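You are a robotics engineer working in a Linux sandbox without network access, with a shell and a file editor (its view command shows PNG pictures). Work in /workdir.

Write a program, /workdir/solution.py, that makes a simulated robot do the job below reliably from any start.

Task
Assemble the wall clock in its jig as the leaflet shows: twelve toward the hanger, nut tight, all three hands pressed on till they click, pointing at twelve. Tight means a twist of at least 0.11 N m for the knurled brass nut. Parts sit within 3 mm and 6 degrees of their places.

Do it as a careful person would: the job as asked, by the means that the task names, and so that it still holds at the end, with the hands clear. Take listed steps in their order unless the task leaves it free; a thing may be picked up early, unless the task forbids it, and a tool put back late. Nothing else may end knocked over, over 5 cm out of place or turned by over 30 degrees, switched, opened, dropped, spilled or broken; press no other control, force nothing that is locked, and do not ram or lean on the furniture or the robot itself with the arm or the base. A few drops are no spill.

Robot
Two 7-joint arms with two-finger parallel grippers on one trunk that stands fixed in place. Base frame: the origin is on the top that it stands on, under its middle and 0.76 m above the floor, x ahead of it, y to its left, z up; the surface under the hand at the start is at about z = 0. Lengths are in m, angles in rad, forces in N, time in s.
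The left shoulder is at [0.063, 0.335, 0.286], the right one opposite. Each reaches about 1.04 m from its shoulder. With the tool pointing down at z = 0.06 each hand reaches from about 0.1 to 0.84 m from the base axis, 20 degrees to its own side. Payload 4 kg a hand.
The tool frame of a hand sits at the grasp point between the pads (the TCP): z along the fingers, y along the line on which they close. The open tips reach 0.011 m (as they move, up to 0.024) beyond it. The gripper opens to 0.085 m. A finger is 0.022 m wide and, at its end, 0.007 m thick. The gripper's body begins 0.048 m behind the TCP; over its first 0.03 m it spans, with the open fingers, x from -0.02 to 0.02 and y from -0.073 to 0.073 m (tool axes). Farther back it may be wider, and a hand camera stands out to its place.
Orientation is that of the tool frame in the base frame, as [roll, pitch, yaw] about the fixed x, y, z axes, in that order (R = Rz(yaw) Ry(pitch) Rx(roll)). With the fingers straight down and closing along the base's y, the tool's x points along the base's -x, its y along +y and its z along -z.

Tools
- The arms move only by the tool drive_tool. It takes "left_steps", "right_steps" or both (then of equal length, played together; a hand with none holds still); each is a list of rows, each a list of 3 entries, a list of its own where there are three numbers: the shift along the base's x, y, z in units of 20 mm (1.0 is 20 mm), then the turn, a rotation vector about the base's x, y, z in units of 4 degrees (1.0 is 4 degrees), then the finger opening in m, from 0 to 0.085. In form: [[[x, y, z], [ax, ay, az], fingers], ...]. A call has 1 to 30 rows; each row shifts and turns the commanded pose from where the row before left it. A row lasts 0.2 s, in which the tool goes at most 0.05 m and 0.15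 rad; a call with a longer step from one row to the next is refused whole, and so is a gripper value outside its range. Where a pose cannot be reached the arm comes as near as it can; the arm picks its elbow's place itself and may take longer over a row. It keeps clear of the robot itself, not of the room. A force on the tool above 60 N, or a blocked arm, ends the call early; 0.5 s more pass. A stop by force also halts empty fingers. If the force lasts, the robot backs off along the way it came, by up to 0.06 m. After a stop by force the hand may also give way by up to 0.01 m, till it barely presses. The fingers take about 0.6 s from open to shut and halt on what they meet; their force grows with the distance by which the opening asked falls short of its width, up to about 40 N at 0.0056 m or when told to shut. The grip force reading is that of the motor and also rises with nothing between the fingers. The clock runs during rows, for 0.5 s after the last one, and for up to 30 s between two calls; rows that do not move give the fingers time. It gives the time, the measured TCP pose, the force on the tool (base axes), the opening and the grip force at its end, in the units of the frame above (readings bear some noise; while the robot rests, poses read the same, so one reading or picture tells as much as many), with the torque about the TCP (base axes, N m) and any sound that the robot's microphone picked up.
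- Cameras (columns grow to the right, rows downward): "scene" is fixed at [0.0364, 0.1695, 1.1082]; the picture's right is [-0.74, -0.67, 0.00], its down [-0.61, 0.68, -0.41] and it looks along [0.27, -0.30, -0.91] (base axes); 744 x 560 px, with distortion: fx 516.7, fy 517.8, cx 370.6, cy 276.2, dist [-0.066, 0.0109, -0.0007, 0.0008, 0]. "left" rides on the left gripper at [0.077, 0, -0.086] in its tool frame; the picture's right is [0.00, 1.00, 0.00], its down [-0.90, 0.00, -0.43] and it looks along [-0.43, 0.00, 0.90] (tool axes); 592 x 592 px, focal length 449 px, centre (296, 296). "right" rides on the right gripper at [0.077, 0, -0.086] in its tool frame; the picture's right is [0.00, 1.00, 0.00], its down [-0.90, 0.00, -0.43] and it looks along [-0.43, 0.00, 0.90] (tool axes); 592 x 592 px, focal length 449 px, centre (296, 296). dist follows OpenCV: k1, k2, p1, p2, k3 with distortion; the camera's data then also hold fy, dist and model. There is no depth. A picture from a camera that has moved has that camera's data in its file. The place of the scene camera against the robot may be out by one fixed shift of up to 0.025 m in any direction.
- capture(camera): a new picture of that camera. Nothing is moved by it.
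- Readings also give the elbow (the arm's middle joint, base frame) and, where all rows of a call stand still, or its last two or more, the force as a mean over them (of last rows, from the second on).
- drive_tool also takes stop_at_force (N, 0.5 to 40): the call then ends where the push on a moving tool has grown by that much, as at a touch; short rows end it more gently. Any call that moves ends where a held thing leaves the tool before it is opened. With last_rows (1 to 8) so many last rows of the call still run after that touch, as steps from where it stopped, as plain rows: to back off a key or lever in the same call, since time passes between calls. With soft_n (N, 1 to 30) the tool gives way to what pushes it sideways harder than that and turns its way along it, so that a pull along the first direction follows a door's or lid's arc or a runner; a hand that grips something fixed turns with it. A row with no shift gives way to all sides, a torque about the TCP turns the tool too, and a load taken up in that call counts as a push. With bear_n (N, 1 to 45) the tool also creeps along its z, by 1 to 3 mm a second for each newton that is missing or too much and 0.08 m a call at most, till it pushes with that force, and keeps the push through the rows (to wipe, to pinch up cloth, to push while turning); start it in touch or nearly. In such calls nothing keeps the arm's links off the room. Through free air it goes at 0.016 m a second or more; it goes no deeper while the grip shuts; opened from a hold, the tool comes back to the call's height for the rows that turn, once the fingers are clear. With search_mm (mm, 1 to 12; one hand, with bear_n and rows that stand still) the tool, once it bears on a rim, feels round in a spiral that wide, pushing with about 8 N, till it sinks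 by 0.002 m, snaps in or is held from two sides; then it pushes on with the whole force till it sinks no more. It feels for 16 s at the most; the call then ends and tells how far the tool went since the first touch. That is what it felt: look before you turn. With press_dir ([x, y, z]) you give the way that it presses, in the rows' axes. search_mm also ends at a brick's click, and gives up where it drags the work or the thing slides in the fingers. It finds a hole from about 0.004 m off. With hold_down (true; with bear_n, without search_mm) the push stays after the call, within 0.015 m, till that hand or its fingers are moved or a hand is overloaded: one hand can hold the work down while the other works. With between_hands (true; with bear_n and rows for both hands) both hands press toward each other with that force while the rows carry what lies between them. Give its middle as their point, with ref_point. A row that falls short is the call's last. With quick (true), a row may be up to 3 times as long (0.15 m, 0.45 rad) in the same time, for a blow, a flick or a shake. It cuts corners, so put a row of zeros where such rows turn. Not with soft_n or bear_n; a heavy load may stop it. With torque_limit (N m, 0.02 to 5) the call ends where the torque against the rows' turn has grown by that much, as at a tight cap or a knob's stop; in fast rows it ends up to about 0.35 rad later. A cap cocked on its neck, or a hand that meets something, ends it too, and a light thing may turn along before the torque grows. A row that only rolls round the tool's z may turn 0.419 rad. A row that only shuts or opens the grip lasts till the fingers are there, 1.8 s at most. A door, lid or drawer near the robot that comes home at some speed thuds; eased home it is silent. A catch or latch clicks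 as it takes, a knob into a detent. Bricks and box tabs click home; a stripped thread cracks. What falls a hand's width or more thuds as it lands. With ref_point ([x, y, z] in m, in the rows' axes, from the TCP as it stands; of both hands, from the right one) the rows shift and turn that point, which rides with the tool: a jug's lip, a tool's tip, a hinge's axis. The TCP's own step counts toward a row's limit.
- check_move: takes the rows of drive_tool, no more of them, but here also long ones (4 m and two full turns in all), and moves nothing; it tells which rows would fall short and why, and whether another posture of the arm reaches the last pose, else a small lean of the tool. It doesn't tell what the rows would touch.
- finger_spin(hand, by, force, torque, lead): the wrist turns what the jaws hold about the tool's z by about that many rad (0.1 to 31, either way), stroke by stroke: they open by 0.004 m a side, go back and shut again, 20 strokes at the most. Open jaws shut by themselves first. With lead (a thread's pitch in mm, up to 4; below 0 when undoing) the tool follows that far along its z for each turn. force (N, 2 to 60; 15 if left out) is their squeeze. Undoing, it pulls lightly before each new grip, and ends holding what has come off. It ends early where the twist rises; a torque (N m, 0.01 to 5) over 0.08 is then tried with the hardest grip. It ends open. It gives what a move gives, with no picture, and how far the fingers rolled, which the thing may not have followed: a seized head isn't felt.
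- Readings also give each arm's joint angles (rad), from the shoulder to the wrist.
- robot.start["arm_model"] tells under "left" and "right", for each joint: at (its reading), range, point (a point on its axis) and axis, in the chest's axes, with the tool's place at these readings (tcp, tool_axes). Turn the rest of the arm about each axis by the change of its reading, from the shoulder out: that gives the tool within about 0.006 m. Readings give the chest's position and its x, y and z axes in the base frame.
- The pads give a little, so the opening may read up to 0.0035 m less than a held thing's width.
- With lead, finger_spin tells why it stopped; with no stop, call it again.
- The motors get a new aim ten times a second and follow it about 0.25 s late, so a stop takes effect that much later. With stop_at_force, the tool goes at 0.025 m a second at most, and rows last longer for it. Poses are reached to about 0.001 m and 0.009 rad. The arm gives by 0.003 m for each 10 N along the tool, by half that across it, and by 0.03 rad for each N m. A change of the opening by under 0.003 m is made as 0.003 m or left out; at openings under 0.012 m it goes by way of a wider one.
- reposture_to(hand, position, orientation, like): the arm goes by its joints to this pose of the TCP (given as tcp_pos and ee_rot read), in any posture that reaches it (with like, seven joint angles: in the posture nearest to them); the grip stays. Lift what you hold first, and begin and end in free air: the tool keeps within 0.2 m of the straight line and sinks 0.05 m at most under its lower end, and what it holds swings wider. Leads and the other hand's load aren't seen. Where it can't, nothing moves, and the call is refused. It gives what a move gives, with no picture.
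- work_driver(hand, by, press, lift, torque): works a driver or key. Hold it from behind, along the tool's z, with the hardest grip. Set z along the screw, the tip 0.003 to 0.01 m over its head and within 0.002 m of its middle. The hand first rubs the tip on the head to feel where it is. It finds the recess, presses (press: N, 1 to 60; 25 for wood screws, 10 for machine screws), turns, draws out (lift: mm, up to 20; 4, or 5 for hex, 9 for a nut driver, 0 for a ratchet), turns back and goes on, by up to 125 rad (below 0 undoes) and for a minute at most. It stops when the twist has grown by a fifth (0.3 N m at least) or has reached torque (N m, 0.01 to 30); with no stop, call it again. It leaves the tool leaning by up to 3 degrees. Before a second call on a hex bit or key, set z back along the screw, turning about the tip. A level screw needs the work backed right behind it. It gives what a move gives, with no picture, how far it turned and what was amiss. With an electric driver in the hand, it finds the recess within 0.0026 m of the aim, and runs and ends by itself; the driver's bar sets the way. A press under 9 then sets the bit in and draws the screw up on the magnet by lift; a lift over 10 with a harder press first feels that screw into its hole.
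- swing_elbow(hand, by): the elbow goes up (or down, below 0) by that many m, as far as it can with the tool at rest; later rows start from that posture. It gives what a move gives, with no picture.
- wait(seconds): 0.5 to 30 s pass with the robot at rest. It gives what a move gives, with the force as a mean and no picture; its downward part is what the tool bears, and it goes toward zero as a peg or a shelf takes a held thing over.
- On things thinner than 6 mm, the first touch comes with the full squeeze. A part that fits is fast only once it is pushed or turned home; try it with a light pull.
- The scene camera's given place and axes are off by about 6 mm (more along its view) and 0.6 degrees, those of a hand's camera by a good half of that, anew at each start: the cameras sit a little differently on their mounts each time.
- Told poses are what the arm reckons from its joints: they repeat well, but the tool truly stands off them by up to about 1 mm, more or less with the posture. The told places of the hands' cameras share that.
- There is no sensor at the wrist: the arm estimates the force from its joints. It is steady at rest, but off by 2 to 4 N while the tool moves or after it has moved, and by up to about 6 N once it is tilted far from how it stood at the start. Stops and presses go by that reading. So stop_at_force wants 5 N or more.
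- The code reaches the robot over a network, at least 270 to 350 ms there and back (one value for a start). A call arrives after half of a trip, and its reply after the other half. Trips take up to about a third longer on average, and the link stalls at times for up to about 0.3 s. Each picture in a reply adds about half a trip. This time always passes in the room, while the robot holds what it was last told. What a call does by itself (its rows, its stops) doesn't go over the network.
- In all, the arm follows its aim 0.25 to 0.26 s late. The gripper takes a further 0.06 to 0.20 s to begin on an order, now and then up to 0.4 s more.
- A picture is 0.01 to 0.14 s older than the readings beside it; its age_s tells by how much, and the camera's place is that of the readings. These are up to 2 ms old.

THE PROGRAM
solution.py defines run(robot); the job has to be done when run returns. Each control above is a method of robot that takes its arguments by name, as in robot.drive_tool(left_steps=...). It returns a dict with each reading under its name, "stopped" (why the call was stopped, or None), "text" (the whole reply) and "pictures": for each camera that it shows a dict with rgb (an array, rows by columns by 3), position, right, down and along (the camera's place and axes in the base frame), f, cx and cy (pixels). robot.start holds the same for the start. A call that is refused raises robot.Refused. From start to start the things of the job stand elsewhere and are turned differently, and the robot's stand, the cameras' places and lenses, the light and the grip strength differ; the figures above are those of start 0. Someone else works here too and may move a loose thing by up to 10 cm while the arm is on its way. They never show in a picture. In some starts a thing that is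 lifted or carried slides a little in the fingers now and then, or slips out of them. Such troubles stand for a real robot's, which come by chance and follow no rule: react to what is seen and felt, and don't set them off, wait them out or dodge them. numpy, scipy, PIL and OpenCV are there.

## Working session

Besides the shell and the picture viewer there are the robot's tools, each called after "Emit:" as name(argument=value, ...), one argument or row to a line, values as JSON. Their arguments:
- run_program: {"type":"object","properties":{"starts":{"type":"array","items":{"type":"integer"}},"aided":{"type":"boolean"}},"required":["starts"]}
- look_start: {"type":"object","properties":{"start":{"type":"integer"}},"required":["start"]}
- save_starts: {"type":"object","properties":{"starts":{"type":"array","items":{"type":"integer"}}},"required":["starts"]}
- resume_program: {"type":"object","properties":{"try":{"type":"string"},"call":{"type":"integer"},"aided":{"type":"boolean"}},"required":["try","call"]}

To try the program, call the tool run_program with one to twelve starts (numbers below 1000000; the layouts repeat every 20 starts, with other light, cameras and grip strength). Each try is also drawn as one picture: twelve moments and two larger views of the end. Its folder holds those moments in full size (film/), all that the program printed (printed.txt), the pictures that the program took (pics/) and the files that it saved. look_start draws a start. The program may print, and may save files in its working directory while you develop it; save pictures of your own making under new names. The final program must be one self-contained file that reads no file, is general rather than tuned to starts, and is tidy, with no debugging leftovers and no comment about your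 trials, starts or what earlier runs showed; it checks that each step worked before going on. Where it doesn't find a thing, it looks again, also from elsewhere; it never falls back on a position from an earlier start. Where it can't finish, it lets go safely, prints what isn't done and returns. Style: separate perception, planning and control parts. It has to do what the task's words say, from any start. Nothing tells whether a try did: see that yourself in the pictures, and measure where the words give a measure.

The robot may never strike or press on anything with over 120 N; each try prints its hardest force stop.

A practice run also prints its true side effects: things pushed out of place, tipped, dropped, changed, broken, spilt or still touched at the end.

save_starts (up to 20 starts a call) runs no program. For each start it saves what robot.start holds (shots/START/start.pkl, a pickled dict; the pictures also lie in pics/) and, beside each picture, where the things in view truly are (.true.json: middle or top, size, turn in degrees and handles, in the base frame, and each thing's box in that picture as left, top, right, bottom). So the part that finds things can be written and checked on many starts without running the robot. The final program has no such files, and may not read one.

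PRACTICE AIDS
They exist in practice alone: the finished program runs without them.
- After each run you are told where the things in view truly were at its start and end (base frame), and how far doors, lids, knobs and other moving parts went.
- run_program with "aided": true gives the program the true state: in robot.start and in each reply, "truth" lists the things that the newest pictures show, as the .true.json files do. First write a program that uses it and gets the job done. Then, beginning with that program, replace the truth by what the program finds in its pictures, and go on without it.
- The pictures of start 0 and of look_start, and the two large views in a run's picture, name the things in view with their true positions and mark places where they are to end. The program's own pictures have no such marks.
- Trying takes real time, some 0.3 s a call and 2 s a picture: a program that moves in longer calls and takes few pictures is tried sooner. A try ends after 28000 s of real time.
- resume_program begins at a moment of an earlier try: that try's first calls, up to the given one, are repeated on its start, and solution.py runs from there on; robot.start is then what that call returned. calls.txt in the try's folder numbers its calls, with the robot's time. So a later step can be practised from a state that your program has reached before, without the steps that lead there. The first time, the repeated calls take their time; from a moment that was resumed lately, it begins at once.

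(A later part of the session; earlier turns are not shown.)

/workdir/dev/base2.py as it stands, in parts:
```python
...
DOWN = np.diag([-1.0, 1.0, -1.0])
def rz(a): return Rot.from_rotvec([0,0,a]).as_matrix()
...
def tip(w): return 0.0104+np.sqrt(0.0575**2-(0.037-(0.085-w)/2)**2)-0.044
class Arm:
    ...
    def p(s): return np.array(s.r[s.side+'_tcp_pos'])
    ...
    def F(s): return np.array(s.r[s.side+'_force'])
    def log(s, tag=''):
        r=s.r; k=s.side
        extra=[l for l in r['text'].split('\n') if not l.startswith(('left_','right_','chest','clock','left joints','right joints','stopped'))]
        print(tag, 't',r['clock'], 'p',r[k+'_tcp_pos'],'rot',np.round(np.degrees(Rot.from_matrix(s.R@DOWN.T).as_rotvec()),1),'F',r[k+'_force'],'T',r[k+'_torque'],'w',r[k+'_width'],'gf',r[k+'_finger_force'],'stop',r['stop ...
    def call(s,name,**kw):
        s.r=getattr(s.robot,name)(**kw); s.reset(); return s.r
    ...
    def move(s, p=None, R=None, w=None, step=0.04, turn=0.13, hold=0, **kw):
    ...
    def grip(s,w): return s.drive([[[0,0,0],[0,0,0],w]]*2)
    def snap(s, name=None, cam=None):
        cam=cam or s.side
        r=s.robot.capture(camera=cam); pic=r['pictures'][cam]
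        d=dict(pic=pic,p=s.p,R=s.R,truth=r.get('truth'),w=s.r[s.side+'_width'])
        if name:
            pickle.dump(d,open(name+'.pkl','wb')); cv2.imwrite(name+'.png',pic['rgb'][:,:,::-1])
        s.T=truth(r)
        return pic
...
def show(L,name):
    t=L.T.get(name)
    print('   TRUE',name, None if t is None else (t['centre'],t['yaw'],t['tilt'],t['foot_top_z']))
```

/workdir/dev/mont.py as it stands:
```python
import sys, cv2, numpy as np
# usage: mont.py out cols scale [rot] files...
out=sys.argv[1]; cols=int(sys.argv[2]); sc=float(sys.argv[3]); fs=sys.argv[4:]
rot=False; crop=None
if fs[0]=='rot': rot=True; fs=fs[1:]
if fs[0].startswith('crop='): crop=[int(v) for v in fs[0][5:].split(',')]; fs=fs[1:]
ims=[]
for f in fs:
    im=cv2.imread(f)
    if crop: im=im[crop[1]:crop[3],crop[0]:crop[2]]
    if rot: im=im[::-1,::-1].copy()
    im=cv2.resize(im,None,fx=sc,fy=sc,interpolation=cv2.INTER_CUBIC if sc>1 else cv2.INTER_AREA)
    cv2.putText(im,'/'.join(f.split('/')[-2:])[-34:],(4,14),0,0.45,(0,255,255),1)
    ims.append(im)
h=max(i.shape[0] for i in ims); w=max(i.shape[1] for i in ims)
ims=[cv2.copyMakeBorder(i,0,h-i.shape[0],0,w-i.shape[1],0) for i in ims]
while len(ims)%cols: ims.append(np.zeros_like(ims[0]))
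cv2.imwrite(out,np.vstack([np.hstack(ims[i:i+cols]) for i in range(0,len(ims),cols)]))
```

```bash
cd /workdir; cut -c1-400 runs/007_start1/printed.txt | sed 's/; the commanded pose now.*got//; s/the force on the tool changed by as much as was asked/FORCE/'
```

```text
gasket down t 11.4 p [0.3572, -0.0046, 0.0742] rot [-0.1  0.1 -0. ] F [-1.5, -0.7, -0.4] T [0.25, -0.13, 0.37] w 0.0445 gf 0.0 stop None []
gasket gripped t 12.8 p [0.3572, -0.0046, 0.0745] rot [-0.2  0.1 -0. ] F [-1.6, -0.7, -0.4] T [0.25, -0.14, 0.37] w 0.032 gf 6.4 stop None []
gasket lifted t 14.7 p [0.3574, -0.0047, 0.0897] rot [-0.2  0.1 -0. ] F [1.4, 2.3, -1.9] T [-0.19, 0.3, -0.07] w 0.032 gf 7.0 stop None []
   TRUE rubber gasket ([0.357, -0.005, 0.069], -90.0, 3, [0.067, 0.071])
   TRUE rubber gasket ([0.305, 0.13, 0.1], -90.0, 3, [0.098, 0.102])
ins t 20.0 p [0.3049, 0.1305, 0.1083] rot [-0.1  0.1 -0. ] F [-0.4, 0.1, -0.5] T [0.06, 0.19, 0.17] w 0.032 gf 6.8 stop None []
   TRUE rubber gasket ([0.305, 0.13, 0.088], -90.0, 3, [0.086, 0.09])
ins t 21.6 p [0.3053, 0.1303, 0.1013] rot [-0.1  0.1 -0. ] F [-0.7, -0.5, -0.6] T [0.23, 0.13, 0.05] w 0.032 gf 6.2 stop None []
   TRUE rubber gasket ([0.305, 0.13, 0.081], -90.0, 3, [0.079, 0.083])
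ins t 23.3 p [0.3054, 0.13, 0.0955] rot [-0.3  0.1 -0. ] F [-2.1, 0.9, 1.1] T [0.02, -0.04, 0.14] w 0.032 gf 6.2 stop None []
   TRUE rubber gasket ([0.305, 0.13, 0.075], -90.0, 3, [0.073, 0.078])
ins t 25.7 p [0.3053, 0.1296, 0.081] rot [-0.1  0.1 -0. ] F [1.0, 0.7, 1.1] T [-0.05, 0.52, 0.11] w 0.032 gf 17.4 stop stopped in row 4 (left hand): FORCE []
   TRUE rubber gasket ([0.306, 0.13, 0.061], -90.0, 3, [0.058, 0.063])
   TRUE rubber gasket ([0.305, 0.13, 0.059], -90.0, 0, [0.057, 0.06])
dial down t 35.1 p [0.3462, 0.2711, 0.0793] rot [-0.1 -0.1 35.1] F [-1.4, 0.2, 0.5] T [0.27, 0.14, -0.03] w 0.0237 gf 0.4 stop None []
dial gripped t 36.5 p [0.3465, 0.2713, 0.0786] rot [-0.1 -0.1 35.1] F [-1.4, 1.7, 0.8] T [0.19, 0.14, 0.07] w 0.0065 gf 22.3 stop None []
dial lifted t 38.4 p [0.3466, 0.2712, 0.0936] rot [-0.2 -0.2 35.1] F [0.6, 0.8, -1.7] T [0.04, 0.27, -0.28] w 0.0065 gf 21.9 stop None []
   TRUE berry clock dial ([0.305, 0.33, 0.07], -54.0, 1, [0.062, 0.077])
   TRUE berry clock dial ([0.305, 0.33, 0.103], -54.0, 1, [0.095, 0.111])
   TRUE berry clock dial ([0.304, 0.13, 0.102], -89.0, 1, [0.095, 0.11])
ins t 45.4 p [0.3051, 0.0577, 0.1141] rot [ 0.2 -0.1  0.2] F [-0.7, -0.1, -1.6] T [0.01, -0.18, 0.21] w 0.0065 gf 22.3 stop None []
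   TRUE berry clock dial ([0.305, 0.13, 0.09], -89.0, 1, [0.082, 0.098])
ins t 47.0 p [0.3046, 0.0575, 0.1069] rot [ 0.1 -0.1  0.2] F [-1.1, 1.7, -1.5] T [-0.13, -0.23, 0.14] w 0.0065 gf 22.2 stop None []
   TRUE berry clock dial ([0.304, 0.129, 0.083], -89.0, 1, [0.075, 0.09])
ins t 48.7 p [0.3048, 0.0573, 0.1004] rot [ 0.1 -0.1  0.2] F [-0.4, -0.2, -2.9] T [0.12, 0.0, 0.29] w 0.0065 gf 22.2 stop None []
   TRUE berry clock dial ([0.304, 0.129, 0.076], -89.0, 1, [0.069, 0.084])
ins t 50.8 p [0.305, 0.0574, 0.0885] rot [ 0.3 -0.1  0.2] F [-2.5, -0.4, 2.0] T [0.18, -0.14, 0.3] w 0.0065 gf 22.6 stop None []
   TRUE berry clock dial ([0.304, 0.13, 0.067], -89.0, 2, [0.058, 0.076])
   TRUE berry clock dial ([0.305, 0.13, 0.067], -90.0, 0, [0.06, 0.074])
washer down t 60.2 p [0.3561, -0.0701, 0.0739] rot [ 0.2  0.1 -0.2] F [-1.7, -0.6, 0.8] T [0.35, -0.05, 0.29] w 0.0341 gf 0.1 stop None []
washer gripped t 61.6 p [0.3562, -0.0702, 0.0743] rot [ 0.2 -0.  -0.2] F [-1.7, -0.6, 0.8] T [0.33, -0.05, 0.3] w 0.0221 gf 18.0 stop None []
washer lifted t 63.5 p [0.3562, -0.0702, 0.0896] rot [ 0.2 -0.  -0.2] F [-0.7, 0.0, -1.0] T [0.22, 0.02, -0.06] w 0.0221 gf 18.2 stop None []
   TRUE steel washer ([0.357, -0.07, 0.069], -90.0, 1, [0.067, 0.07])
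   TRUE steel washer ([0.306, 0.13, 0.1], -90.0, 1, [0.098, 0.101])
ins t 68.8 p [0.3051, 0.1294, 0.1086] rot [ 0.2  0.1 -0.2] F [-1.0, 1.0, 0.0] T [0.08, -0.08, 0.21] w 0.0221 gf 18.1 stop None []
   TRUE steel washer ([0.306, 0.13, 0.088], -90.0, 1, [0.087, 0.089])
ins t 70.5 p [0.3051, 0.1295, 0.1013] rot [ 0.2  0.1 -0.2] F [-1.0, -0.1, -0.1] T [0.22, -0.1, 0.07] w 0.0221 gf 18.2 stop None []
   TRUE steel washer ([0.306, 0.13, 0.081], -90.0, 1, [0.079, 0.082])
ins t 72.2 p [0.3051, 0.1296, 0.0956] rot [ 0.2  0.1 -0.2] F [-0.5, -0.7, -0.7] T [0.5, 0.18, 0.08] w 0.0221 gf 17.5 stop None []
   TRUE steel washer ([0.306, 0.13, 0.075], -90.0, 1, [0.074, 0.076])
ins t 74.3 p [0.3052, 0.1295, 0.0896] rot [ 0.2  0.1 -0.2] F [-0.8, 1.1, 0.6] T [0.23, 0.16, 0.13] w 0.0221 gf 18.0 stop stopped in row 3 (left hand): FORCE []
   TRUE steel washer ([0.306, 0.13, 0.069], -90.0, 1, [0.068, 0.07])
   TRUE steel washer ([0.306, 0.13, 0.066], -90.0, 0, [0.065, 0.067])
nut down t 84.3 p [0.3573, -0.1316, 0.0749] rot [-0.2  0.  -0. ] F [-1.1, 0.9, 0.0] T [0.03, 0.15, 0.14] w 0.0325 gf 0.2 stop None []
nut gripped t 86.1 p [0.3574, -0.1317, 0.0754] rot [-0.2  0.  -0. ] F [-1.1, 0.8, 0.1] T [0.02, 0.15, 0.14] w 0.0195 gf 18.0 stop None []
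nut lifted t 88.0 p [0.3569, -0.1314, 0.0903] rot [-0.3  0.  -0. ] F [-0.8, 1.2, -0.2] T [-0.04, 0.09, -0.11] w 0.0195 gf 18.0 stop None []
   TRUE knurled brass nut ([0.357, -0.132, 0.069], -90.0, 1, [0.065, 0.073])
   TRUE knurled brass nut ([0.305, 0.13, 0.102], -90.0, 1, [0.098, 0.106])
ins t 93.9 p [0.3058, 0.13, 0.111] rot [-0.2 -0.1  0. ] F [-0.8, 1.0, -0.8] T [0.06, 0.09, 0.14] w 0.0195 gf 17.6 stop None []
   TRUE knurled brass nut ([0.305, 0.13, 0.09], -90.0, 1, [0.086, 0.094])
ins t 95.6 p [0.3049, 0.1306, 0.1033] rot [-0.2 -0.   0. ] F [-1.4, 0.2, 0.2] T [-0.02, 0.04, 0.0] w 0.0195 gf 17.5 stop None []
   TRUE knurled brass nut ([0.305, 0.131, 0.083], -90.0, 1, [0.079, 0.087])
ins t 97.7 p [0.3051, 0.1303, 0.0974] rot [-0.2 -0.   0. ] F [-1.4, 1.2, 0.7] T [-0.13, 0.06, -0.08] w 0.0195 gf 17.9 stop stopped in row 4 (left hand): FORCE []
   TRUE knurled brass nut ([0.305, 0.13, 0.077], -90.0, 0, [0.073, 0.081])
spin t 130.5 p [0.3057, 0.1302, 0.096] rot [-0.1 -0.   0.6] F [-1.2, 0.5, -0.6] T [0.04, -0.04, -0.04] w 0.0307 gf 0.2 stop None ['fingers rolled: 6.283', 'strokes: 4']
   TRUE knurled brass nut ([0.305, 0.13, 0.076], -89.0, 0, [0.072, 0.08])
   TRUE berry clock dial ([0.305, 0.131, 0.067], -91.0, 0, [0.06, 0.074])
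spin t 162.8 p [0.3061, 0.1303, 0.0952] rot [0.  0.1 0.8] F [-1.0, 0.9, -0.3] T [-0.04, 0.05, -0.07] w 0.0307 gf 0.1 stop None ['fingers rolled: 6.283', 'strokes: 4']
   TRUE knurled brass nut ([0.305, 0.13, 0.075], -89.0, 0, [0.071, 0.079])
   TRUE berry clock dial ([0.305, 0.131, 0.067], -91.0, 0, [0.06, 0.074])
```

```bash
cd /workdir; R=runs/007_start1; python3 dev/mont.py view/a.png 5 1.1 rot crop=120,150,472,502 $R/gasket_{0above,1grip,2lift,3over,5done}.png $R/washer_{0above,1grip,3over,4_72,5done}.png $R/nut_{0above,1grip,3over,4_66,5spin1}.png;  python3 dev/mont.py view/b.png 3 1 rot $R/dial_{0above,1grip,2up,3over,4_63,5done}.png
```

```text
(no output)
```

View /workdir/view/a.png

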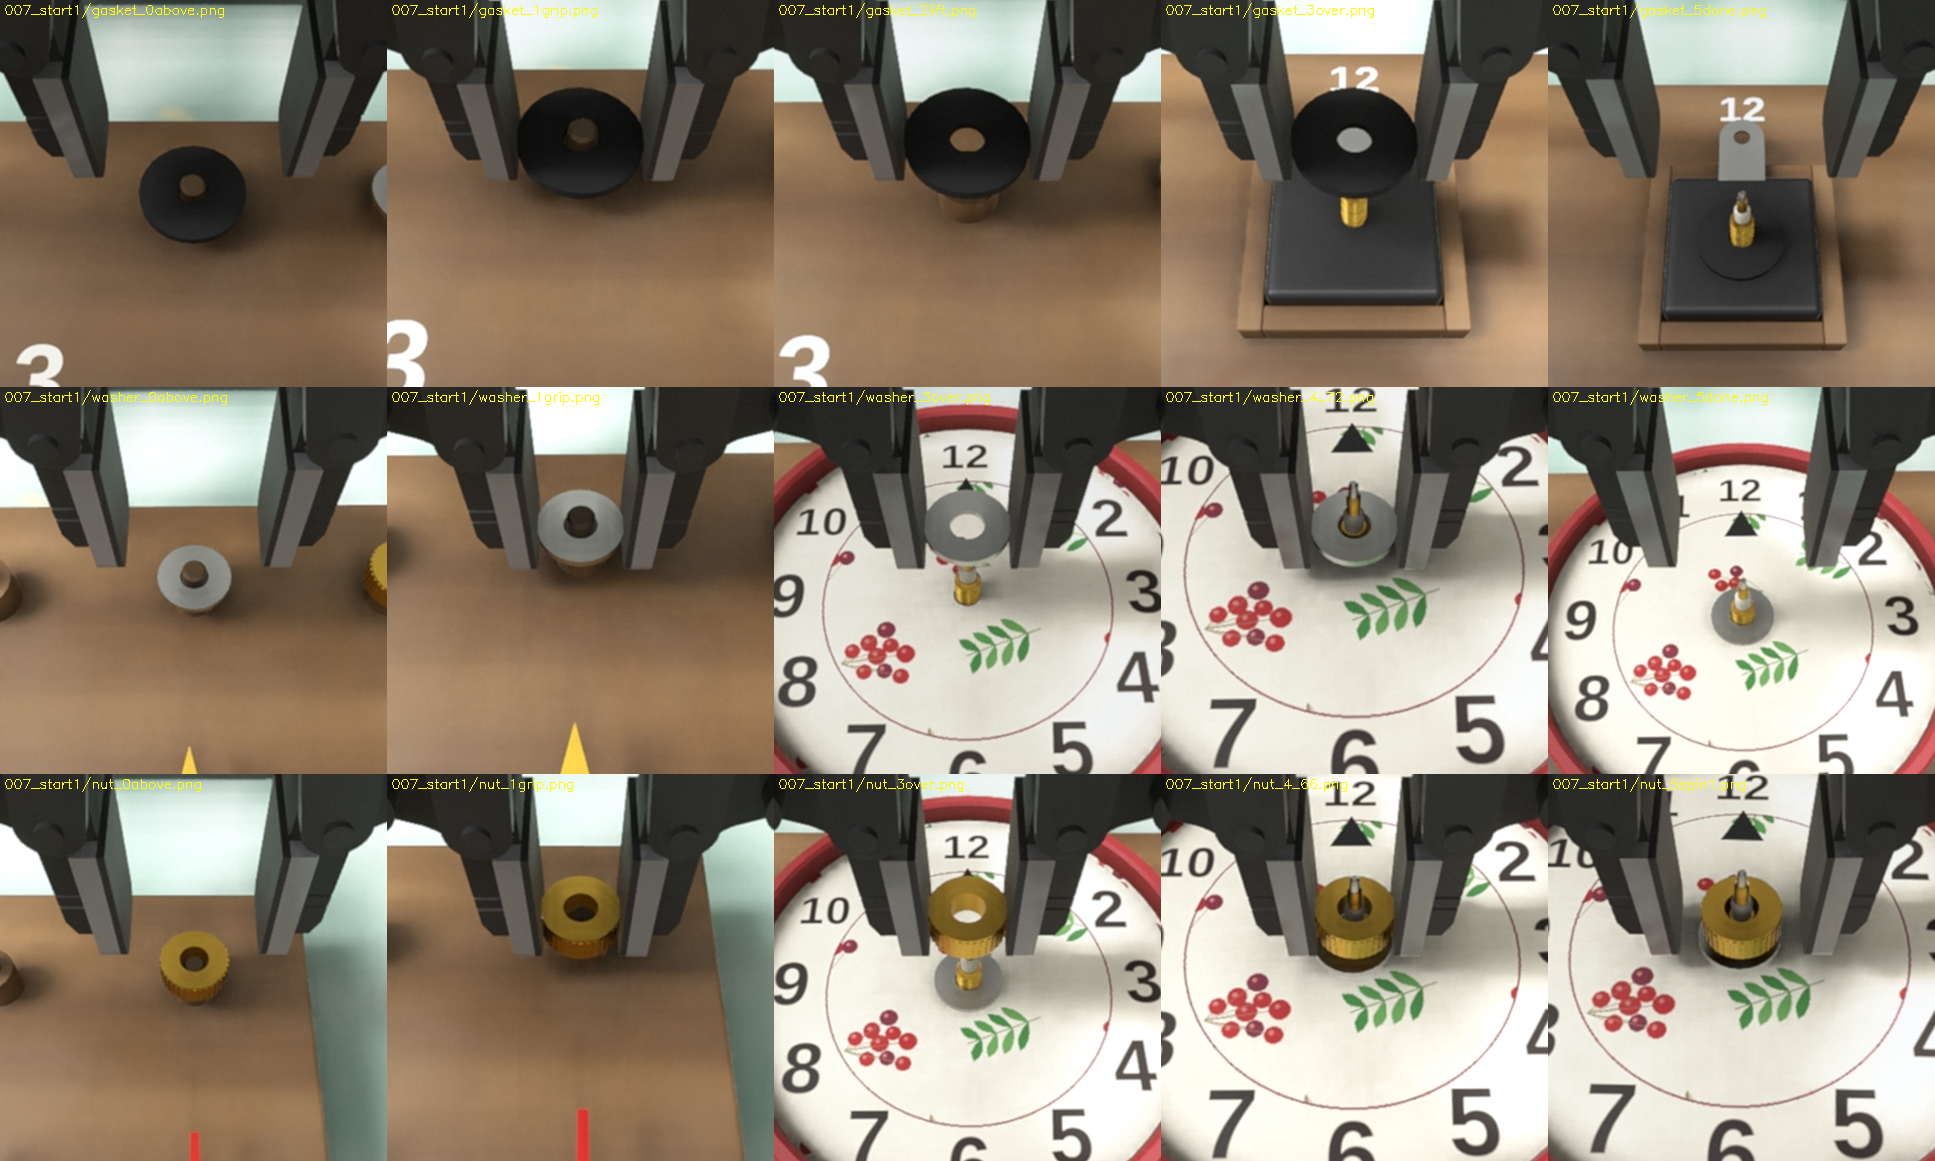

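View /workdir/view/b.png

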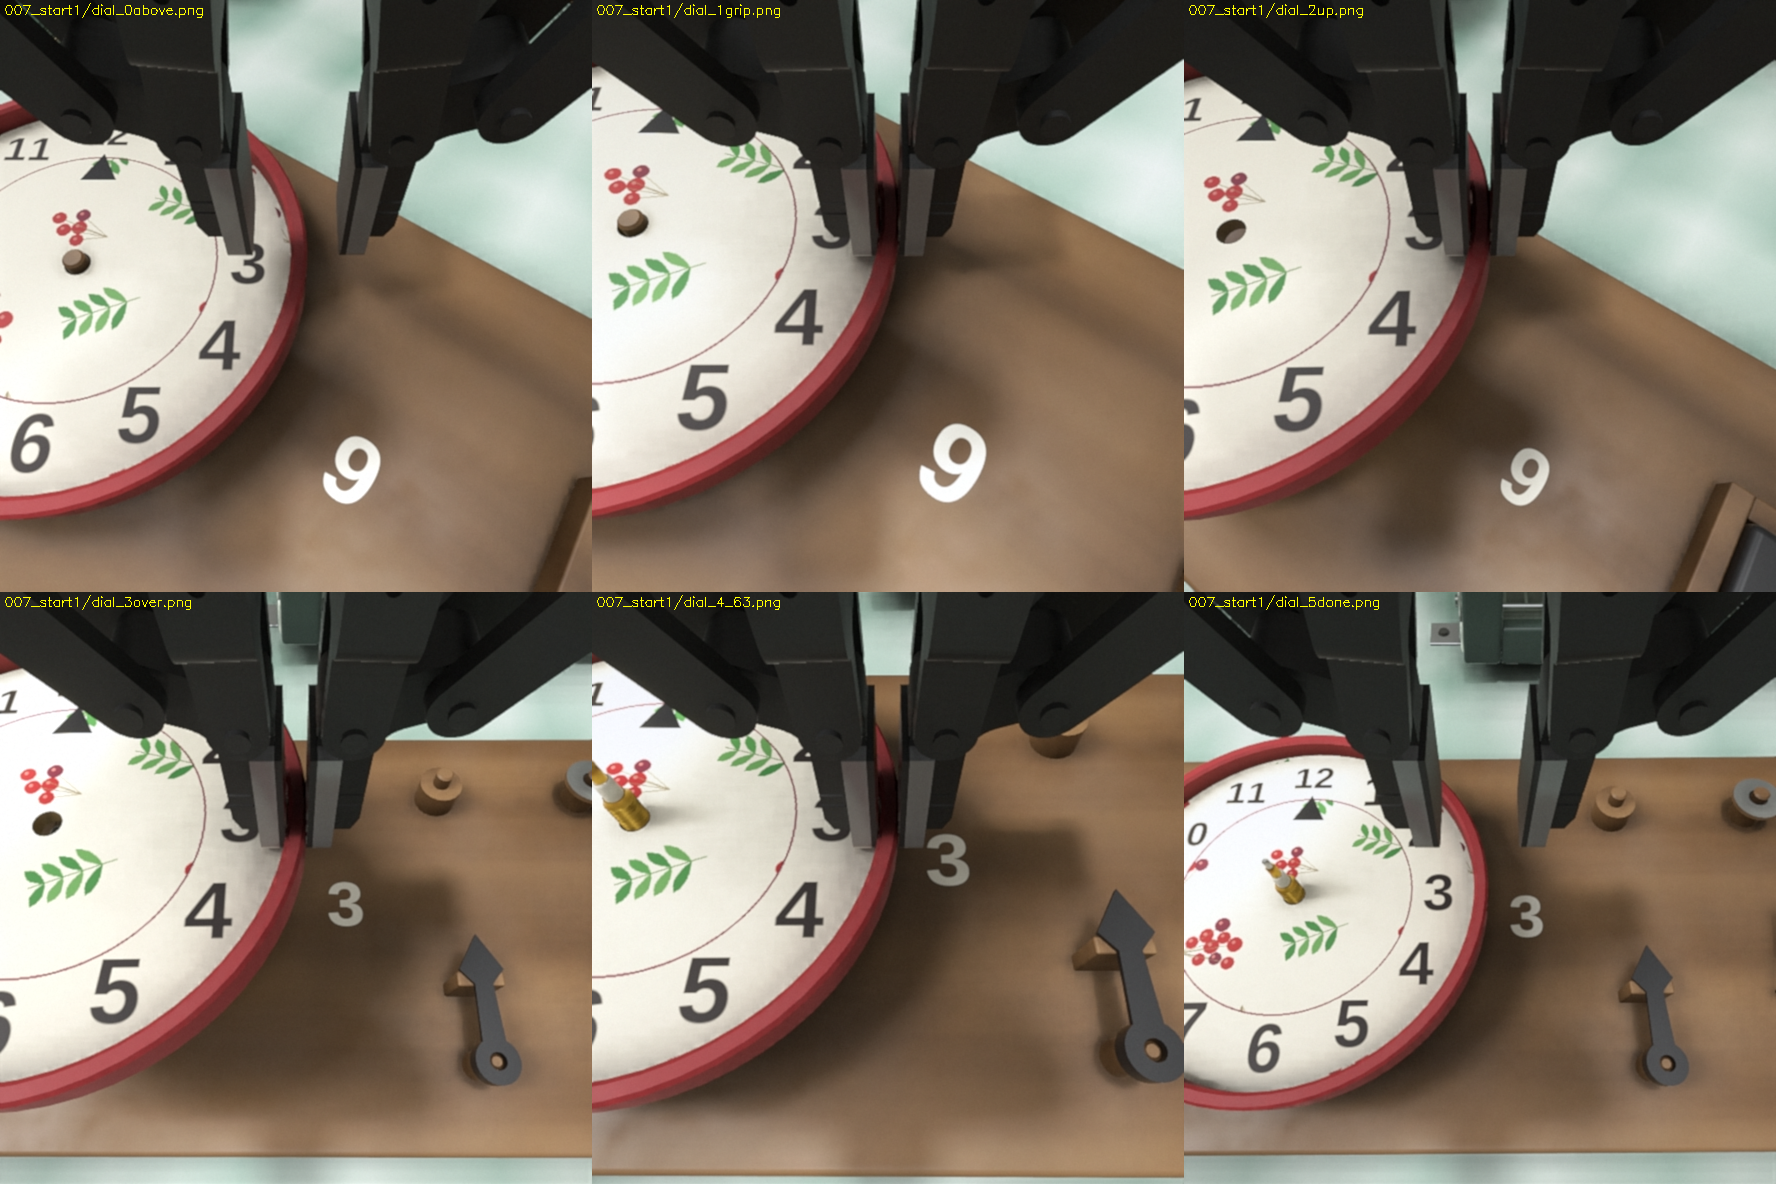

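```bash
cd /workdir; tail -5 runs/007_start1/calls.txt; cat > dev/aid2.py <<'EOF'
def pick(L,name,xy,ztip,dia,yaw=0,open_by=0.012,squeeze=0.003):
    R=rz(yaw)@DOWN
    L.move([*L.cp[:2],max(L.cp[2],0.135)])
    L.move([*xy,0.135],R,w=dia+open_by)
    L.move([*xy,0.10],R); L.snap(name+'_0above')
    L.move([*xy,ztip+tip(dia)],R,step=0.01,stop_at_force=8); L.log(name+' down')
    L.grip(max(0,dia-squeeze)); L.log(name+' gripped'); L.snap(name+'_1grip')
    L.move(L.cp+[0,0,0.015],step=0.005); L.log(name+' lifted'); L.snap(name+'_2lift')
def run(robot):
    L=Arm(robot,'left'); B=np.array([0.305,0.13])
    for i in range(3):
        L.call('finger_spin',hand='left',by=12.56,lead=1.1,torque=0.15); L.log('spin'); L.snap('nut_6spin%d'%i); show(L,'knurled brass nut'); show(L,'berry clock dial'); show(L,'clock movement')
        print(L.r['text'][-400:])
        if L.r['stopped'] or L.r['fingers rolled']<12: break
    L.w=0.03
    for name,y,zs in [('hour',-0.135,0.076),('minute',-0.199,0.082),('second',-0.262,0.088)]:
        pick(L,name,B+[-0.062,y],0.0552,0.014,squeeze=0.006); show(L,name+' hand')
        t=tip(0.014)
        L.move([*L.cp[:2],0.098+t]); L.move([*B,0.098+t]); L.snap(name+'_3over'); show(L,name+' hand')
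        L.move([*B,zs-0.003+t],step=0.004,stop_at_force=5); L.log('ins'); L.snap(name+'_4'); show(L,name+' hand')
        for i in range(10):
            L.move(L.cp+[0,0,-0.0012],hold=2); L.log('press')
            if L.F[2]>22: break
        L.snap(name+'_4p'); show(L,name+' hand')
        L.move([*L.cp[:2],L.p[2]]); L.log('relax')
        L.grip(0.026); L.move([*B,0.14]); L.snap(name+'_5done'); show(L,name+' hand')
EOF
cat dev/base2.py dev/aid2.py > solution.py
```

```text
91 98.0 s capture
92 130.5 s finger_spin
93 130.8 s capture
94 162.8 s finger_spin
95 163.1 s capture
```

Emit:
resume_program(
  try="007_start1",
  call=95,
  aided=true,
)

```text
start 1: the program ran to its end; ended at 391 s after 90 calls; force stops 0; side effects: none; picture: runs/008_start1/film.png
truly, at the start (base frame, m): rubber gasket middle [0.357, -0.005, 0.054], turned -90.0 degrees; berry clock dial middle [0.305, 0.33, 0.057], turned -55.0 degrees; steel washer middle [0.357, -0.07, 0.053], turned -90.0 degrees; knurled brass nut middle [0.357, -0.132, 0.054], turned -90.0 degrees; hour hand middle [0.26, -0.005, 0.057], turned -90.0 degrees; minute hand middle [0.271, -0.069, 0.057], turned -90.0 degrees; second hand middle [0.271, -0.132, 0.058], turned -90.0 degrees; leaflet middle [0.63, -0.115, 0.373], turned -90.0 degrees; drying box door middle [0.501, -0.076, 0.127], turned to 0.0 degrees (shut 0.0, open 110.0); clock movement middle [0.318, 0.13, 0.066], turned -90.0 degrees; drying box plug middle [0.42, -0.448, 0.16], turned 180.0 degrees; drying box knob middle [0.494, -0.254, 0.08], turned to -35.0 degrees (shut -35.0, open 35.0); clock work board middle [0.305, 0.13, 0.03], turned -90.0 degrees; drying box cord middle [0.471, -0.39, 0.031]
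truly, at the end (base frame, m): berry clock dial middle [0.305, 0.13, 0.067], turned -93.0 degrees; steel washer middle [0.306, 0.13, 0.066], turned -92.0 degrees; knurled brass nut middle [0.306, 0.13, 0.071], turned -101.0 degrees; hour hand middle [0.323, 0.13, 0.079], turned -89.0 degrees; minute hand middle [0.333, 0.13, 0.084], turned -90.0 degrees; second hand middle [0.334, 0.13, 0.091], turned -88.0 degrees; clock work board middle [0.305, 0.13, 0.03], turned -90.0 degrees; drying box door middle [0.501, -0.076, 0.127], turned to 0.0 degrees (shut 0.0, open 110.0); leaflet middle [0.63, -0.115, 0.373], turned -90.0 degrees; mixing cup middle [0.432, 0.508, 0.035], turned -90.0 degrees; drying box knob middle [0.494, -0.254, 0.08], turned to -35.0 degrees (shut -35.0, open 35.0)
truly, parts that move: drying box door turns from 0 (shut) to 110 (open) degrees: 0 at the start, 0 to 0 on the way, 0 at the end; drying box knob turns from -35 (shut) to 35 (open) degrees: -35 at the start, -35 to -35 on the way, -35 at the end; press ram slides from 0 (shut) to 36 (open) mm: 0 at the start, 0 to 0 on the way, 0 at the end; press plate slides from 0 (shut) to 14 (open) mm: -0 at the start, -0 to -0 on the way, -0 at the end; press screw turns from 0 (shut) to 1620 (open) degrees: 0 at the start, 0 to 0 on the way, 0 at the end
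 [-0.1 -0.1 -0.1] F [-0.2, 1.9, 3.8] T [-0.23, 0.03, 0.21] w 0.014 gf 18.4 stop None []
   TRUE minute hand ([0.332, 0.129, 0.084], -90.0, 6, [0.077, 0.09])
second down t 363.9 p [0.242, -0.1319, 0.0778] rot [0.1 0.2 0. ] F [0.0, 1.8, 0.4] T [0.02, 0.23, 0.16] w 0.0265 gf 0.1 stop None []
second gripped t 365.4 p [0.2421, -0.132, 0.0781] rot [0.1 0.2 0. ] F [0.0, 1.8, 0.5] T [0.0, 0.23, 0.17] w 0.014 gf 18.4 stop None []
second lifted t 367.3 p [0.2428, -0.1318, 0.0937] rot [0.  0.2 0. ] F [-0.5, -0.1, -0.6] T [-0.03, -0.06, -0.02] w 0.014 gf 18.9 stop None []
   TRUE second hand ([0.272, -0.132, 0.074], -90.0, 3, [0.069, 0.078])
   TRUE second hand ([0.334, 0.129, 0.102], -90.0, 3, [0.098, 0.107])
ins t 373.3 p [0.3045, 0.1294, 0.1122] rot [0.2 0.2 0. ] F [-1.1, 1.1, 1.1] T [0.09, 0.15, 0.0] w 0.014 gf 18.8 stop stopped in row 4 (left hand): the force on the tool changed by as much as was asked; the commanded pose now lies on the row's line, as far along as the tool got []
   TRUE second hand ([0.334, 0.129, 0.093], -91.0, 1, [0.089, 0.097])
press t 375.1 p [0.3053, 0.1299, 0.1123] rot [0.1 0.2 0. ] F [-3.3, 0.9, 4.1] T [0.02, 0.02, 0.0] w 0.014 gf 18.7 stop None []
press t 376.5 p [0.3053, 0.1299, 0.1122] rot [0.2 0.2 0. ] F [-3.2, 1.7, 7.0] T [0.04, 0.0, 0.0] w 0.014 gf 18.3 stop None []
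press t 377.9 p [0.3053, 0.1298, 0.1121] rot [0.2 0.1 0. ] F [-3.6, 2.2, 9.8] T [0.04, 0.0, 0.0] w 0.014 gf 18.8 stop None []
press t 379.3 p [0.3052, 0.1298, 0.1121] rot [ 0.1 -0.  -0. ] F [-3.4, 1.1, 12.2] T [0.03, 0.01, 0.0] w 0.014 gf 18.2 stop None []
press t 380.7 p [0.3052, 0.1298, 0.112] rot [ 0.1 -0.  -0.1] F [-3.8, 1.5, 15.1] T [0.05, 0.01, 0.0] w 0.014 gf 18.9 stop None []
press t 382.1 p [0.3052, 0.1296, 0.1112] rot [ 0.2 -0.  -0.1] F [-4.1, 0.8, 15.8] T [0.19, 0.03, -0.03] w 0.014 gf 18.3 stop None []
press t 383.5 p [0.3054, 0.1298, 0.1105] rot [ 0.2 -0.  -0.1] F [-4.5, 1.1, 18.5] T [0.21, 0.02, -0.03] w 0.014 gf 18.1 stop None []
press t 384.9 p [0.3054, 0.1298, 0.1102] rot [ 0.2 -0.  -0.1] F [-4.6, 1.1, 19.3] T [0.22, 0.02, -0.03] w 0.014 gf 18.0 stop None []
press t 386.3 p [0.3054, 0.1297, 0.1101] rot [ 0.3 -0.1 -0.1] F [-5.1, 1.4, 22.2] T [0.25, 0.03, -0.02] w 0.014 gf 18.2 stop None []
   TRUE second hand ([0.334, 0.129, 0.093], -91.0, 1, [0.089, 0.097])
relax t 387.8 p [0.3053, 0.1295, 0.1114] rot [0.1 0.1 0. ] F [-2.7, -0.3, 3.8] T [0.07, -0.04, 0.03] w 0.014 gf 17.9 stop None []
   TRUE second hand ([0.334, 0.13, 0.091], -88.0, 6, [0.084, 0.099])
```

```bash
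cd /workdir; ls runs; cut -c1-400 runs/008*/printed.txt | sed 's/; the commanded pose now.*got//; s/the force on the tool changed by as much as was asked/FORCE/'
```

```text
002_start9
003_start1
004_start1
005_start2
006_start0
007_start1
008_start1
spin t 221.0 p [0.3062, 0.1305, 0.0934] rot [0.1 0.4 1.7] F [-1.1, 0.4, -1.2] T [0.16, -0.04, -0.03] w 0.0307 gf 0.0 stop None ['fingers rolled: 12.566', 'strokes: 6']
   TRUE knurled brass nut ([0.305, 0.13, 0.073], -87.0, 0, [0.069, 0.077])
   TRUE berry clock dial ([0.305, 0.131, 0.067], -92.0, 0, [0.06, 0.074])
   TRUE clock movement ([0.318, 0.13, 0.066], -90.0, 0, [0.04, 0.092])
.7, -3.138]
right_force: [0.8, -0.3, 3.4]
right_mean force: [0.86, -0.23, 3.4]
right_torque: [-0.05, 0.42, 0.39]
right_width: 0.0853
right_finger_force: 0.0
right_joint angles: [0.424, -0.26, 0.138, 1.279, 0.213, 1.44, 2.913]
right_elbow: [-0.0361, -0.3789, 0.693]
chest position: [0.0, 0.0001, 0.2857]
chest axes: [[1.0, 0.0, 0.0], [0.0, 1.0, 0.0], [0.0, 0.0, 1.0]]
fingers rolled: 12.566
strokes: 6
spin t 278.7 p [0.3057, 0.1303, 0.0923] rot [-0.1  0.3  1.6] F [-0.8, 0.5, 0.9] T [0.16, 0.14, -0.02] w 0.0307 gf 0.1 stop None ['fingers rolled: 12.566', 'strokes: 6']
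   TRUE knurled brass nut ([0.305, 0.13, 0.071], -87.0, 0, [0.067, 0.075])
   TRUE berry clock dial ([0.305, 0.131, 0.067], -93.0, 0, [0.06, 0.073])
   TRUE clock movement ([0.318, 0.13, 0.066], -91.0, 0, [0.04, 0.092])
0.7, -3.138]
right_force: [0.9, -0.2, 3.4]
right_mean force: [0.84, -0.22, 3.39]
right_torque: [0.0, 0.43, 0.37]
right_width: 0.0853
right_finger_force: 0.1
right_joint angles: [0.424, -0.26, 0.138, 1.279, 0.213, 1.44, 2.913]
right_elbow: [-0.0361, -0.3789, 0.693]
chest position: [0.0, 0.0001, 0.2857]
chest axes: [[1.0, 0.0, 0.0], [0.0, 1.0, 0.0], [0.0, 0.0, 1.0]]
fingers rolled: 12.566
strokes: 6
spin t 290.7 p [0.3058, 0.1301, 0.0922] rot [ -0.1   0.2 -12.1] F [-1.5, 0.8, -0.8] T [-0.01, 0.11, -0.25] w 0.0312 gf 0.1 stop the twist at the wrist rose to the torque asked for ['fingers rolled: 0.035', 'strokes: 2']
   TRUE knurled brass nut ([0.305, 0.13, 0.071], -100.0, 0, [0.067, 0.075])
   TRUE berry clock dial ([0.305, 0.13, 0.067], -92.0, 0, [0.06, 0.073])
   TRUE clock movement ([0.318, 0.13, 0.066], -89.0, 0, [0.04, 0.092])
0.88, -0.24, 3.47]
right_torque: [-0.02, 0.45, 0.36]
right_width: 0.0853
right_finger_force: 0.0
right_joint angles: [0.424, -0.26, 0.138, 1.279, 0.213, 1.44, 2.913]
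right_elbow: [-0.0361, -0.3789, 0.693]
chest position: [0.0, 0.0001, 0.2857]
chest axes: [[1.0, 0.0, 0.0], [0.0, 1.0, 0.0], [0.0, 0.0, 1.0]]
fingers rolled: 0.035
strokes: 2
stopped: the twist at the wrist rose to the torque asked for
hour down t 297.1 p [0.2428, -0.0043, 0.0788] rot [0.  0.  0.3] F [-1.1, -1.2, 0.5] T [0.34, 0.04, 0.31] w 0.026 gf 0.0 stop None []
hour gripped t 298.6 p [0.2432, -0.0048, 0.079] rot [0.  0.  0.2] F [-0.7, -0.2, -0.1] T [0.2, 0.08, 0.23] w 0.014 gf 20.4 stop None []
hour lifted t 300.5 p [0.2432, -0.0046, 0.0945] rot [ 0.  -0.1  0.3] F [-2.2, 1.6, -0.2] T [-0.2, -0.2, -0.21] w 0.014 gf 20.8 stop None []
   TRUE hour hand ([0.26, -0.005, 0.072], -90.0, 0, [0.069, 0.075])
   TRUE hour hand ([0.323, 0.13, 0.1], -90.0, 0, [0.097, 0.103])
ins t 306.3 p [0.3057, 0.13, 0.1019] rot [0.1 0.  0.2] F [-1.0, 0.4, 0.7] T [0.26, 0.25, 0.01] w 0.014 gf 20.4 stop stopped in row 7 (left hand): FORCE []
   TRUE hour hand ([0.323, 0.13, 0.08], -90.0, 0, [0.077, 0.083])
press t 308.2 p [0.3057, 0.13, 0.1018] rot [ 0.1 -0.1  0.2] F [-1.3, 0.6, 2.4] T [0.26, 0.26, 0.01] w 0.014 gf 20.9 stop None []
press t 309.6 p [0.3058, 0.13, 0.1017] rot [ 0.1 -0.1  0.2] F [-1.8, 1.0, 5.2] T [0.27, 0.27, 0.01] w 0.014 gf 20.8 stop None []
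press t 311.0 p [0.3058, 0.1299, 0.1017] rot [ 0.1 -0.1  0.2] F [-2.2, 1.4, 8.0] T [0.28, 0.28, 0.01] w 0.014 gf 21.1 stop None []
press t 312.4 p [0.3059, 0.1299, 0.1003] rot [ 0.1 -0.1  0.3] F [-2.1, 1.9, 11.9] T [0.36, 0.27, 0.02] w 0.014 gf 20.4 stop None []
press t 313.8 p [0.3061, 0.13, 0.0995] rot [ 0.1 -0.1  0.3] F [-1.8, 2.0, 12.8] T [0.33, 0.28, -0.02] w 0.014 gf 20.7 stop None []
press t 315.2 p [0.306, 0.1298, 0.0993] rot [ 0.2 -0.3  0.3] F [-1.3, 2.4, 15.1] T [0.42, 0.16, -0.02] w 0.014 gf 20.9 stop None []
press t 316.6 p [0.306, 0.1298, 0.0992] rot [ 0.1 -0.3  0.3] F [-1.2, 1.6, 17.9] T [0.41, 0.15, -0.03] w 0.014 gf 20.0 stop None []
press t 317.9 p [0.3061, 0.1298, 0.0992] rot [ 0.  -0.2  0.3] F [-1.6, 1.7, 20.6] T [0.44, 0.14, -0.03] w 0.014 gf 20.3 stop None []
press t 319.4 p [0.3061, 0.1298, 0.0992] rot [ 0.  -0.2  0.2] F [-1.9, 2.1, 23.6] T [0.44, 0.17, -0.05] w 0.014 gf 20.5 stop None []
   TRUE hour hand ([0.323, 0.129, 0.08], -90.0, 1, [0.077, 0.083])
relax t 320.8 p [0.3056, 0.13, 0.0995] rot [-0.1 -0.   0.3] F [-0.4, -0.4, 3.9] T [0.35, 0.04, 0.0] w 0.014 gf 21.0 stop None []
   TRUE hour hand ([0.323, 0.13, 0.079], -92.0, 6, [0.074, 0.084])
minute down t 330.3 p [0.2434, -0.0689, 0.079] rot [-0.1  0.1 -0.1] F [-0.4, 0.7, 0.0] T [-0.12, 0.03, 0.06] w 0.0265 gf 0.0 stop None []
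minute gripped t 331.9 p [0.2434, -0.069, 0.0788] rot [-0.2  0.1 -0.1] F [-0.4, 0.7, 0.1] T [-0.12, 0.02, 0.06] w 0.014 gf 19.5 stop None []
minute lifted t 333.7 p [0.2427, -0.069, 0.0943] rot [-0.2  0.  -0.1] F [-0.8, 0.9, 0.0] T [0.11, 0.14, -0.19] w 0.014 gf 19.0 stop None []
   TRUE minute hand ([0.27, -0.069, 0.072], -90.0, 0, [0.069, 0.075])
   TRUE minute hand ([0.332, 0.13, 0.1], -90.0, 0, [0.097, 0.103])
ins t 339.8 p [0.3046, 0.1301, 0.1074] rot [-0.1  0.1 -0.1] F [-0.2, 1.0, 1.6] T [-0.02, 0.13, 0.11] w 0.014 gf 18.9 stop stopped in row 5 (left hand): FORCE []
   TRUE minute hand ([0.332, 0.13, 0.086], -90.0, 0, [0.083, 0.089])
press t 341.7 p [0.3049, 0.1299, 0.1074] rot [-0.1  0.  -0.1] F [-0.8, 1.0, 3.6] T [-0.01, 0.08, 0.1] w 0.014 gf 19.6 stop None []
press t 343.1 p [0.305, 0.1297, 0.1073] rot [-0.1  0.  -0.1] F [-1.2, 1.4, 6.5] T [-0.01, 0.1, 0.1] w 0.014 gf 18.6 stop None []
press t 344.4 p [0.3051, 0.1296, 0.1072] rot [-0.1  0.  -0.1] F [-1.6, 2.0, 9.4] T [0.0, 0.1, 0.11] w 0.014 gf 19.6 stop None []
press t 345.9 p [0.3053, 0.1295, 0.1065] rot [-0.2 -0.1 -0.2] F [-1.0, 1.0, 11.6] T [0.0, 0.16, 0.13] w 0.014 gf 18.7 stop None []
press t 347.3 p [0.3054, 0.1296, 0.1059] rot [-0.2 -0.1 -0.2] F [-1.0, 1.7, 12.2] T [-0.17, 0.18, 0.17] w 0.014 gf 19.5 stop None []
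press t 348.7 p [0.3056, 0.1295, 0.1057] rot [-0.1 -0.1 -0.2] F [-2.0, 2.3, 17.2] T [-0.15, 0.2, 0.18] w 0.014 gf 19.5 stop None []
press t 350.1 p [0.3056, 0.1294, 0.1054] rot [-0.1 -0.3 -0.1] F [-0.9, 3.4, 18.9] T [-0.14, 0.17, 0.18] w 0.014 gf 19.2 stop None []
press t 351.5 p [0.3056, 0.1295, 0.1055] rot [-0.1 -0.3 -0.1] F [-1.0, 3.6, 20.1] T [-0.13, 0.17, 0.18] w 0.014 gf 19.5 stop None []
press t 352.9 p [0.3058, 0.1296, 0.1041] rot [-0.  -0.3 -0.1] F [-2.1, 4.4, 22.3] T [-0.11, 0.1, 0.19] w 0.014 gf 18.9 stop None ['heard: snap']
   TRUE minute hand ([0.333, 0.129, 0.086], -90.0, 0, [0.083, 0.089])
relax t 354.3 p [0.3054, 0.1298, 0.1043] rot [-0.1 -0.1 -0.1] F [-0.2, 1.9, 3.8] T [-0.23, 0.03, 0.21] w 0.014 gf 18.4 stop None []
   TRUE minute hand ([0.332, 0.129, 0.084], -90.0, 6, [0.077, 0.09])
second down t 363.9 p [0.242, -0.1319, 0.0778] rot [0.1 0.2 0. ] F [0.0, 1.8, 0.4] T [0.02, 0.23, 0.16] w 0.0265 gf 0.1 stop None []
second gripped t 365.4 p [0.2421, -0.132, 0.0781] rot [0.1 0.2 0. ] F [0.0, 1.8, 0.5] T [0.0, 0.23, 0.17] w 0.014 gf 18.4 stop None []
second lifted t 367.3 p [0.2428, -0.1318, 0.0937] rot [0.  0.2 0. ] F [-0.5, -0.1, -0.6] T [-0.03, -0.06, -0.02] w 0.014 gf 18.9 stop None []
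   TRUE second hand ([0.272, -0.132, 0.074], -90.0, 3, [0.069, 0.078])
   TRUE second hand ([0.334, 0.129, 0.102], -90.0, 3, [0.098, 0.107])
ins t 373.3 p [0.3045, 0.1294, 0.1122] rot [0.2 0.2 0. ] F [-1.1, 1.1, 1.1] T [0.09, 0.15, 0.0] w 0.014 gf 18.8 stop stopped in row 4 (left hand): FORCE []
   TRUE second hand ([0.334, 0.129, 0.093], -91.0, 1, [0.089, 0.097])
press t 375.1 p [0.3053, 0.1299, 0.1123] rot [0.1 0.2 0. ] F [-3.3, 0.9, 4.1] T [0.02, 0.02, 0.0] w 0.014 gf 18.7 stop None []
press t 376.5 p [0.3053, 0.1299, 0.1122] rot [0.2 0.2 0. ] F [-3.2, 1.7, 7.0] T [0.04, 0.0, 0.0] w 0.014 gf 18.3 stop None []
press t 377.9 p [0.3053, 0.1298, 0.1121] rot [0.2 0.1 0. ] F [-3.6, 2.2, 9.8] T [0.04, 0.0, 0.0] w 0.014 gf 18.8 stop None []
press t 379.3 p [0.3052, 0.1298, 0.1121] rot [ 0.1 -0.  -0. ] F [-3.4, 1.1, 12.2] T [0.03, 0.01, 0.0] w 0.014 gf 18.2 stop None []
press t 380.7 p [0.3052, 0.1298, 0.112] rot [ 0.1 -0.  -0.1] F [-3.8, 1.5, 15.1] T [0.05, 0.01, 0.0] w 0.014 gf 18.9 stop None []
press t 382.1 p [0.3052, 0.1296, 0.1112] rot [ 0.2 -0.  -0.1] F [-4.1, 0.8, 15.8] T [0.19, 0.03, -0.03] w 0.014 gf 18.3 stop None []
press t 383.5 p [0.3054, 0.1298, 0.1105] rot [ 0.2 -0.  -0.1] F [-4.5, 1.1, 18.5] T [0.21, 0.02, -0.03] w 0.014 gf 18.1 stop None []
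press t 384.9 p [0.3054, 0.1298, 0.1102] rot [ 0.2 -0.  -0.1] F [-4.6, 1.1, 19.3] T [0.22, 0.02, -0.03] w 0.014 gf 18.0 stop None []
press t 386.3 p [0.3054, 0.1297, 0.1101] rot [ 0.3 -0.1 -0.1] F [-5.1, 1.4, 22.2] T [0.25, 0.03, -0.02] w 0.014 gf 18.2 stop None []
   TRUE second hand ([0.334, 0.129, 0.093], -91.0, 1, [0.089, 0.097])
relax t 387.8 p [0.3053, 0.1295, 0.1114] rot [0.1 0.1 0. ] F [-2.7, -0.3, 3.8] T [0.07, -0.04, 0.03] w 0.014 gf 17.9 stop None []
   TRUE second hand ([0.334, 0.13, 0.091], -88.0, 6, [0.084, 0.099])
```

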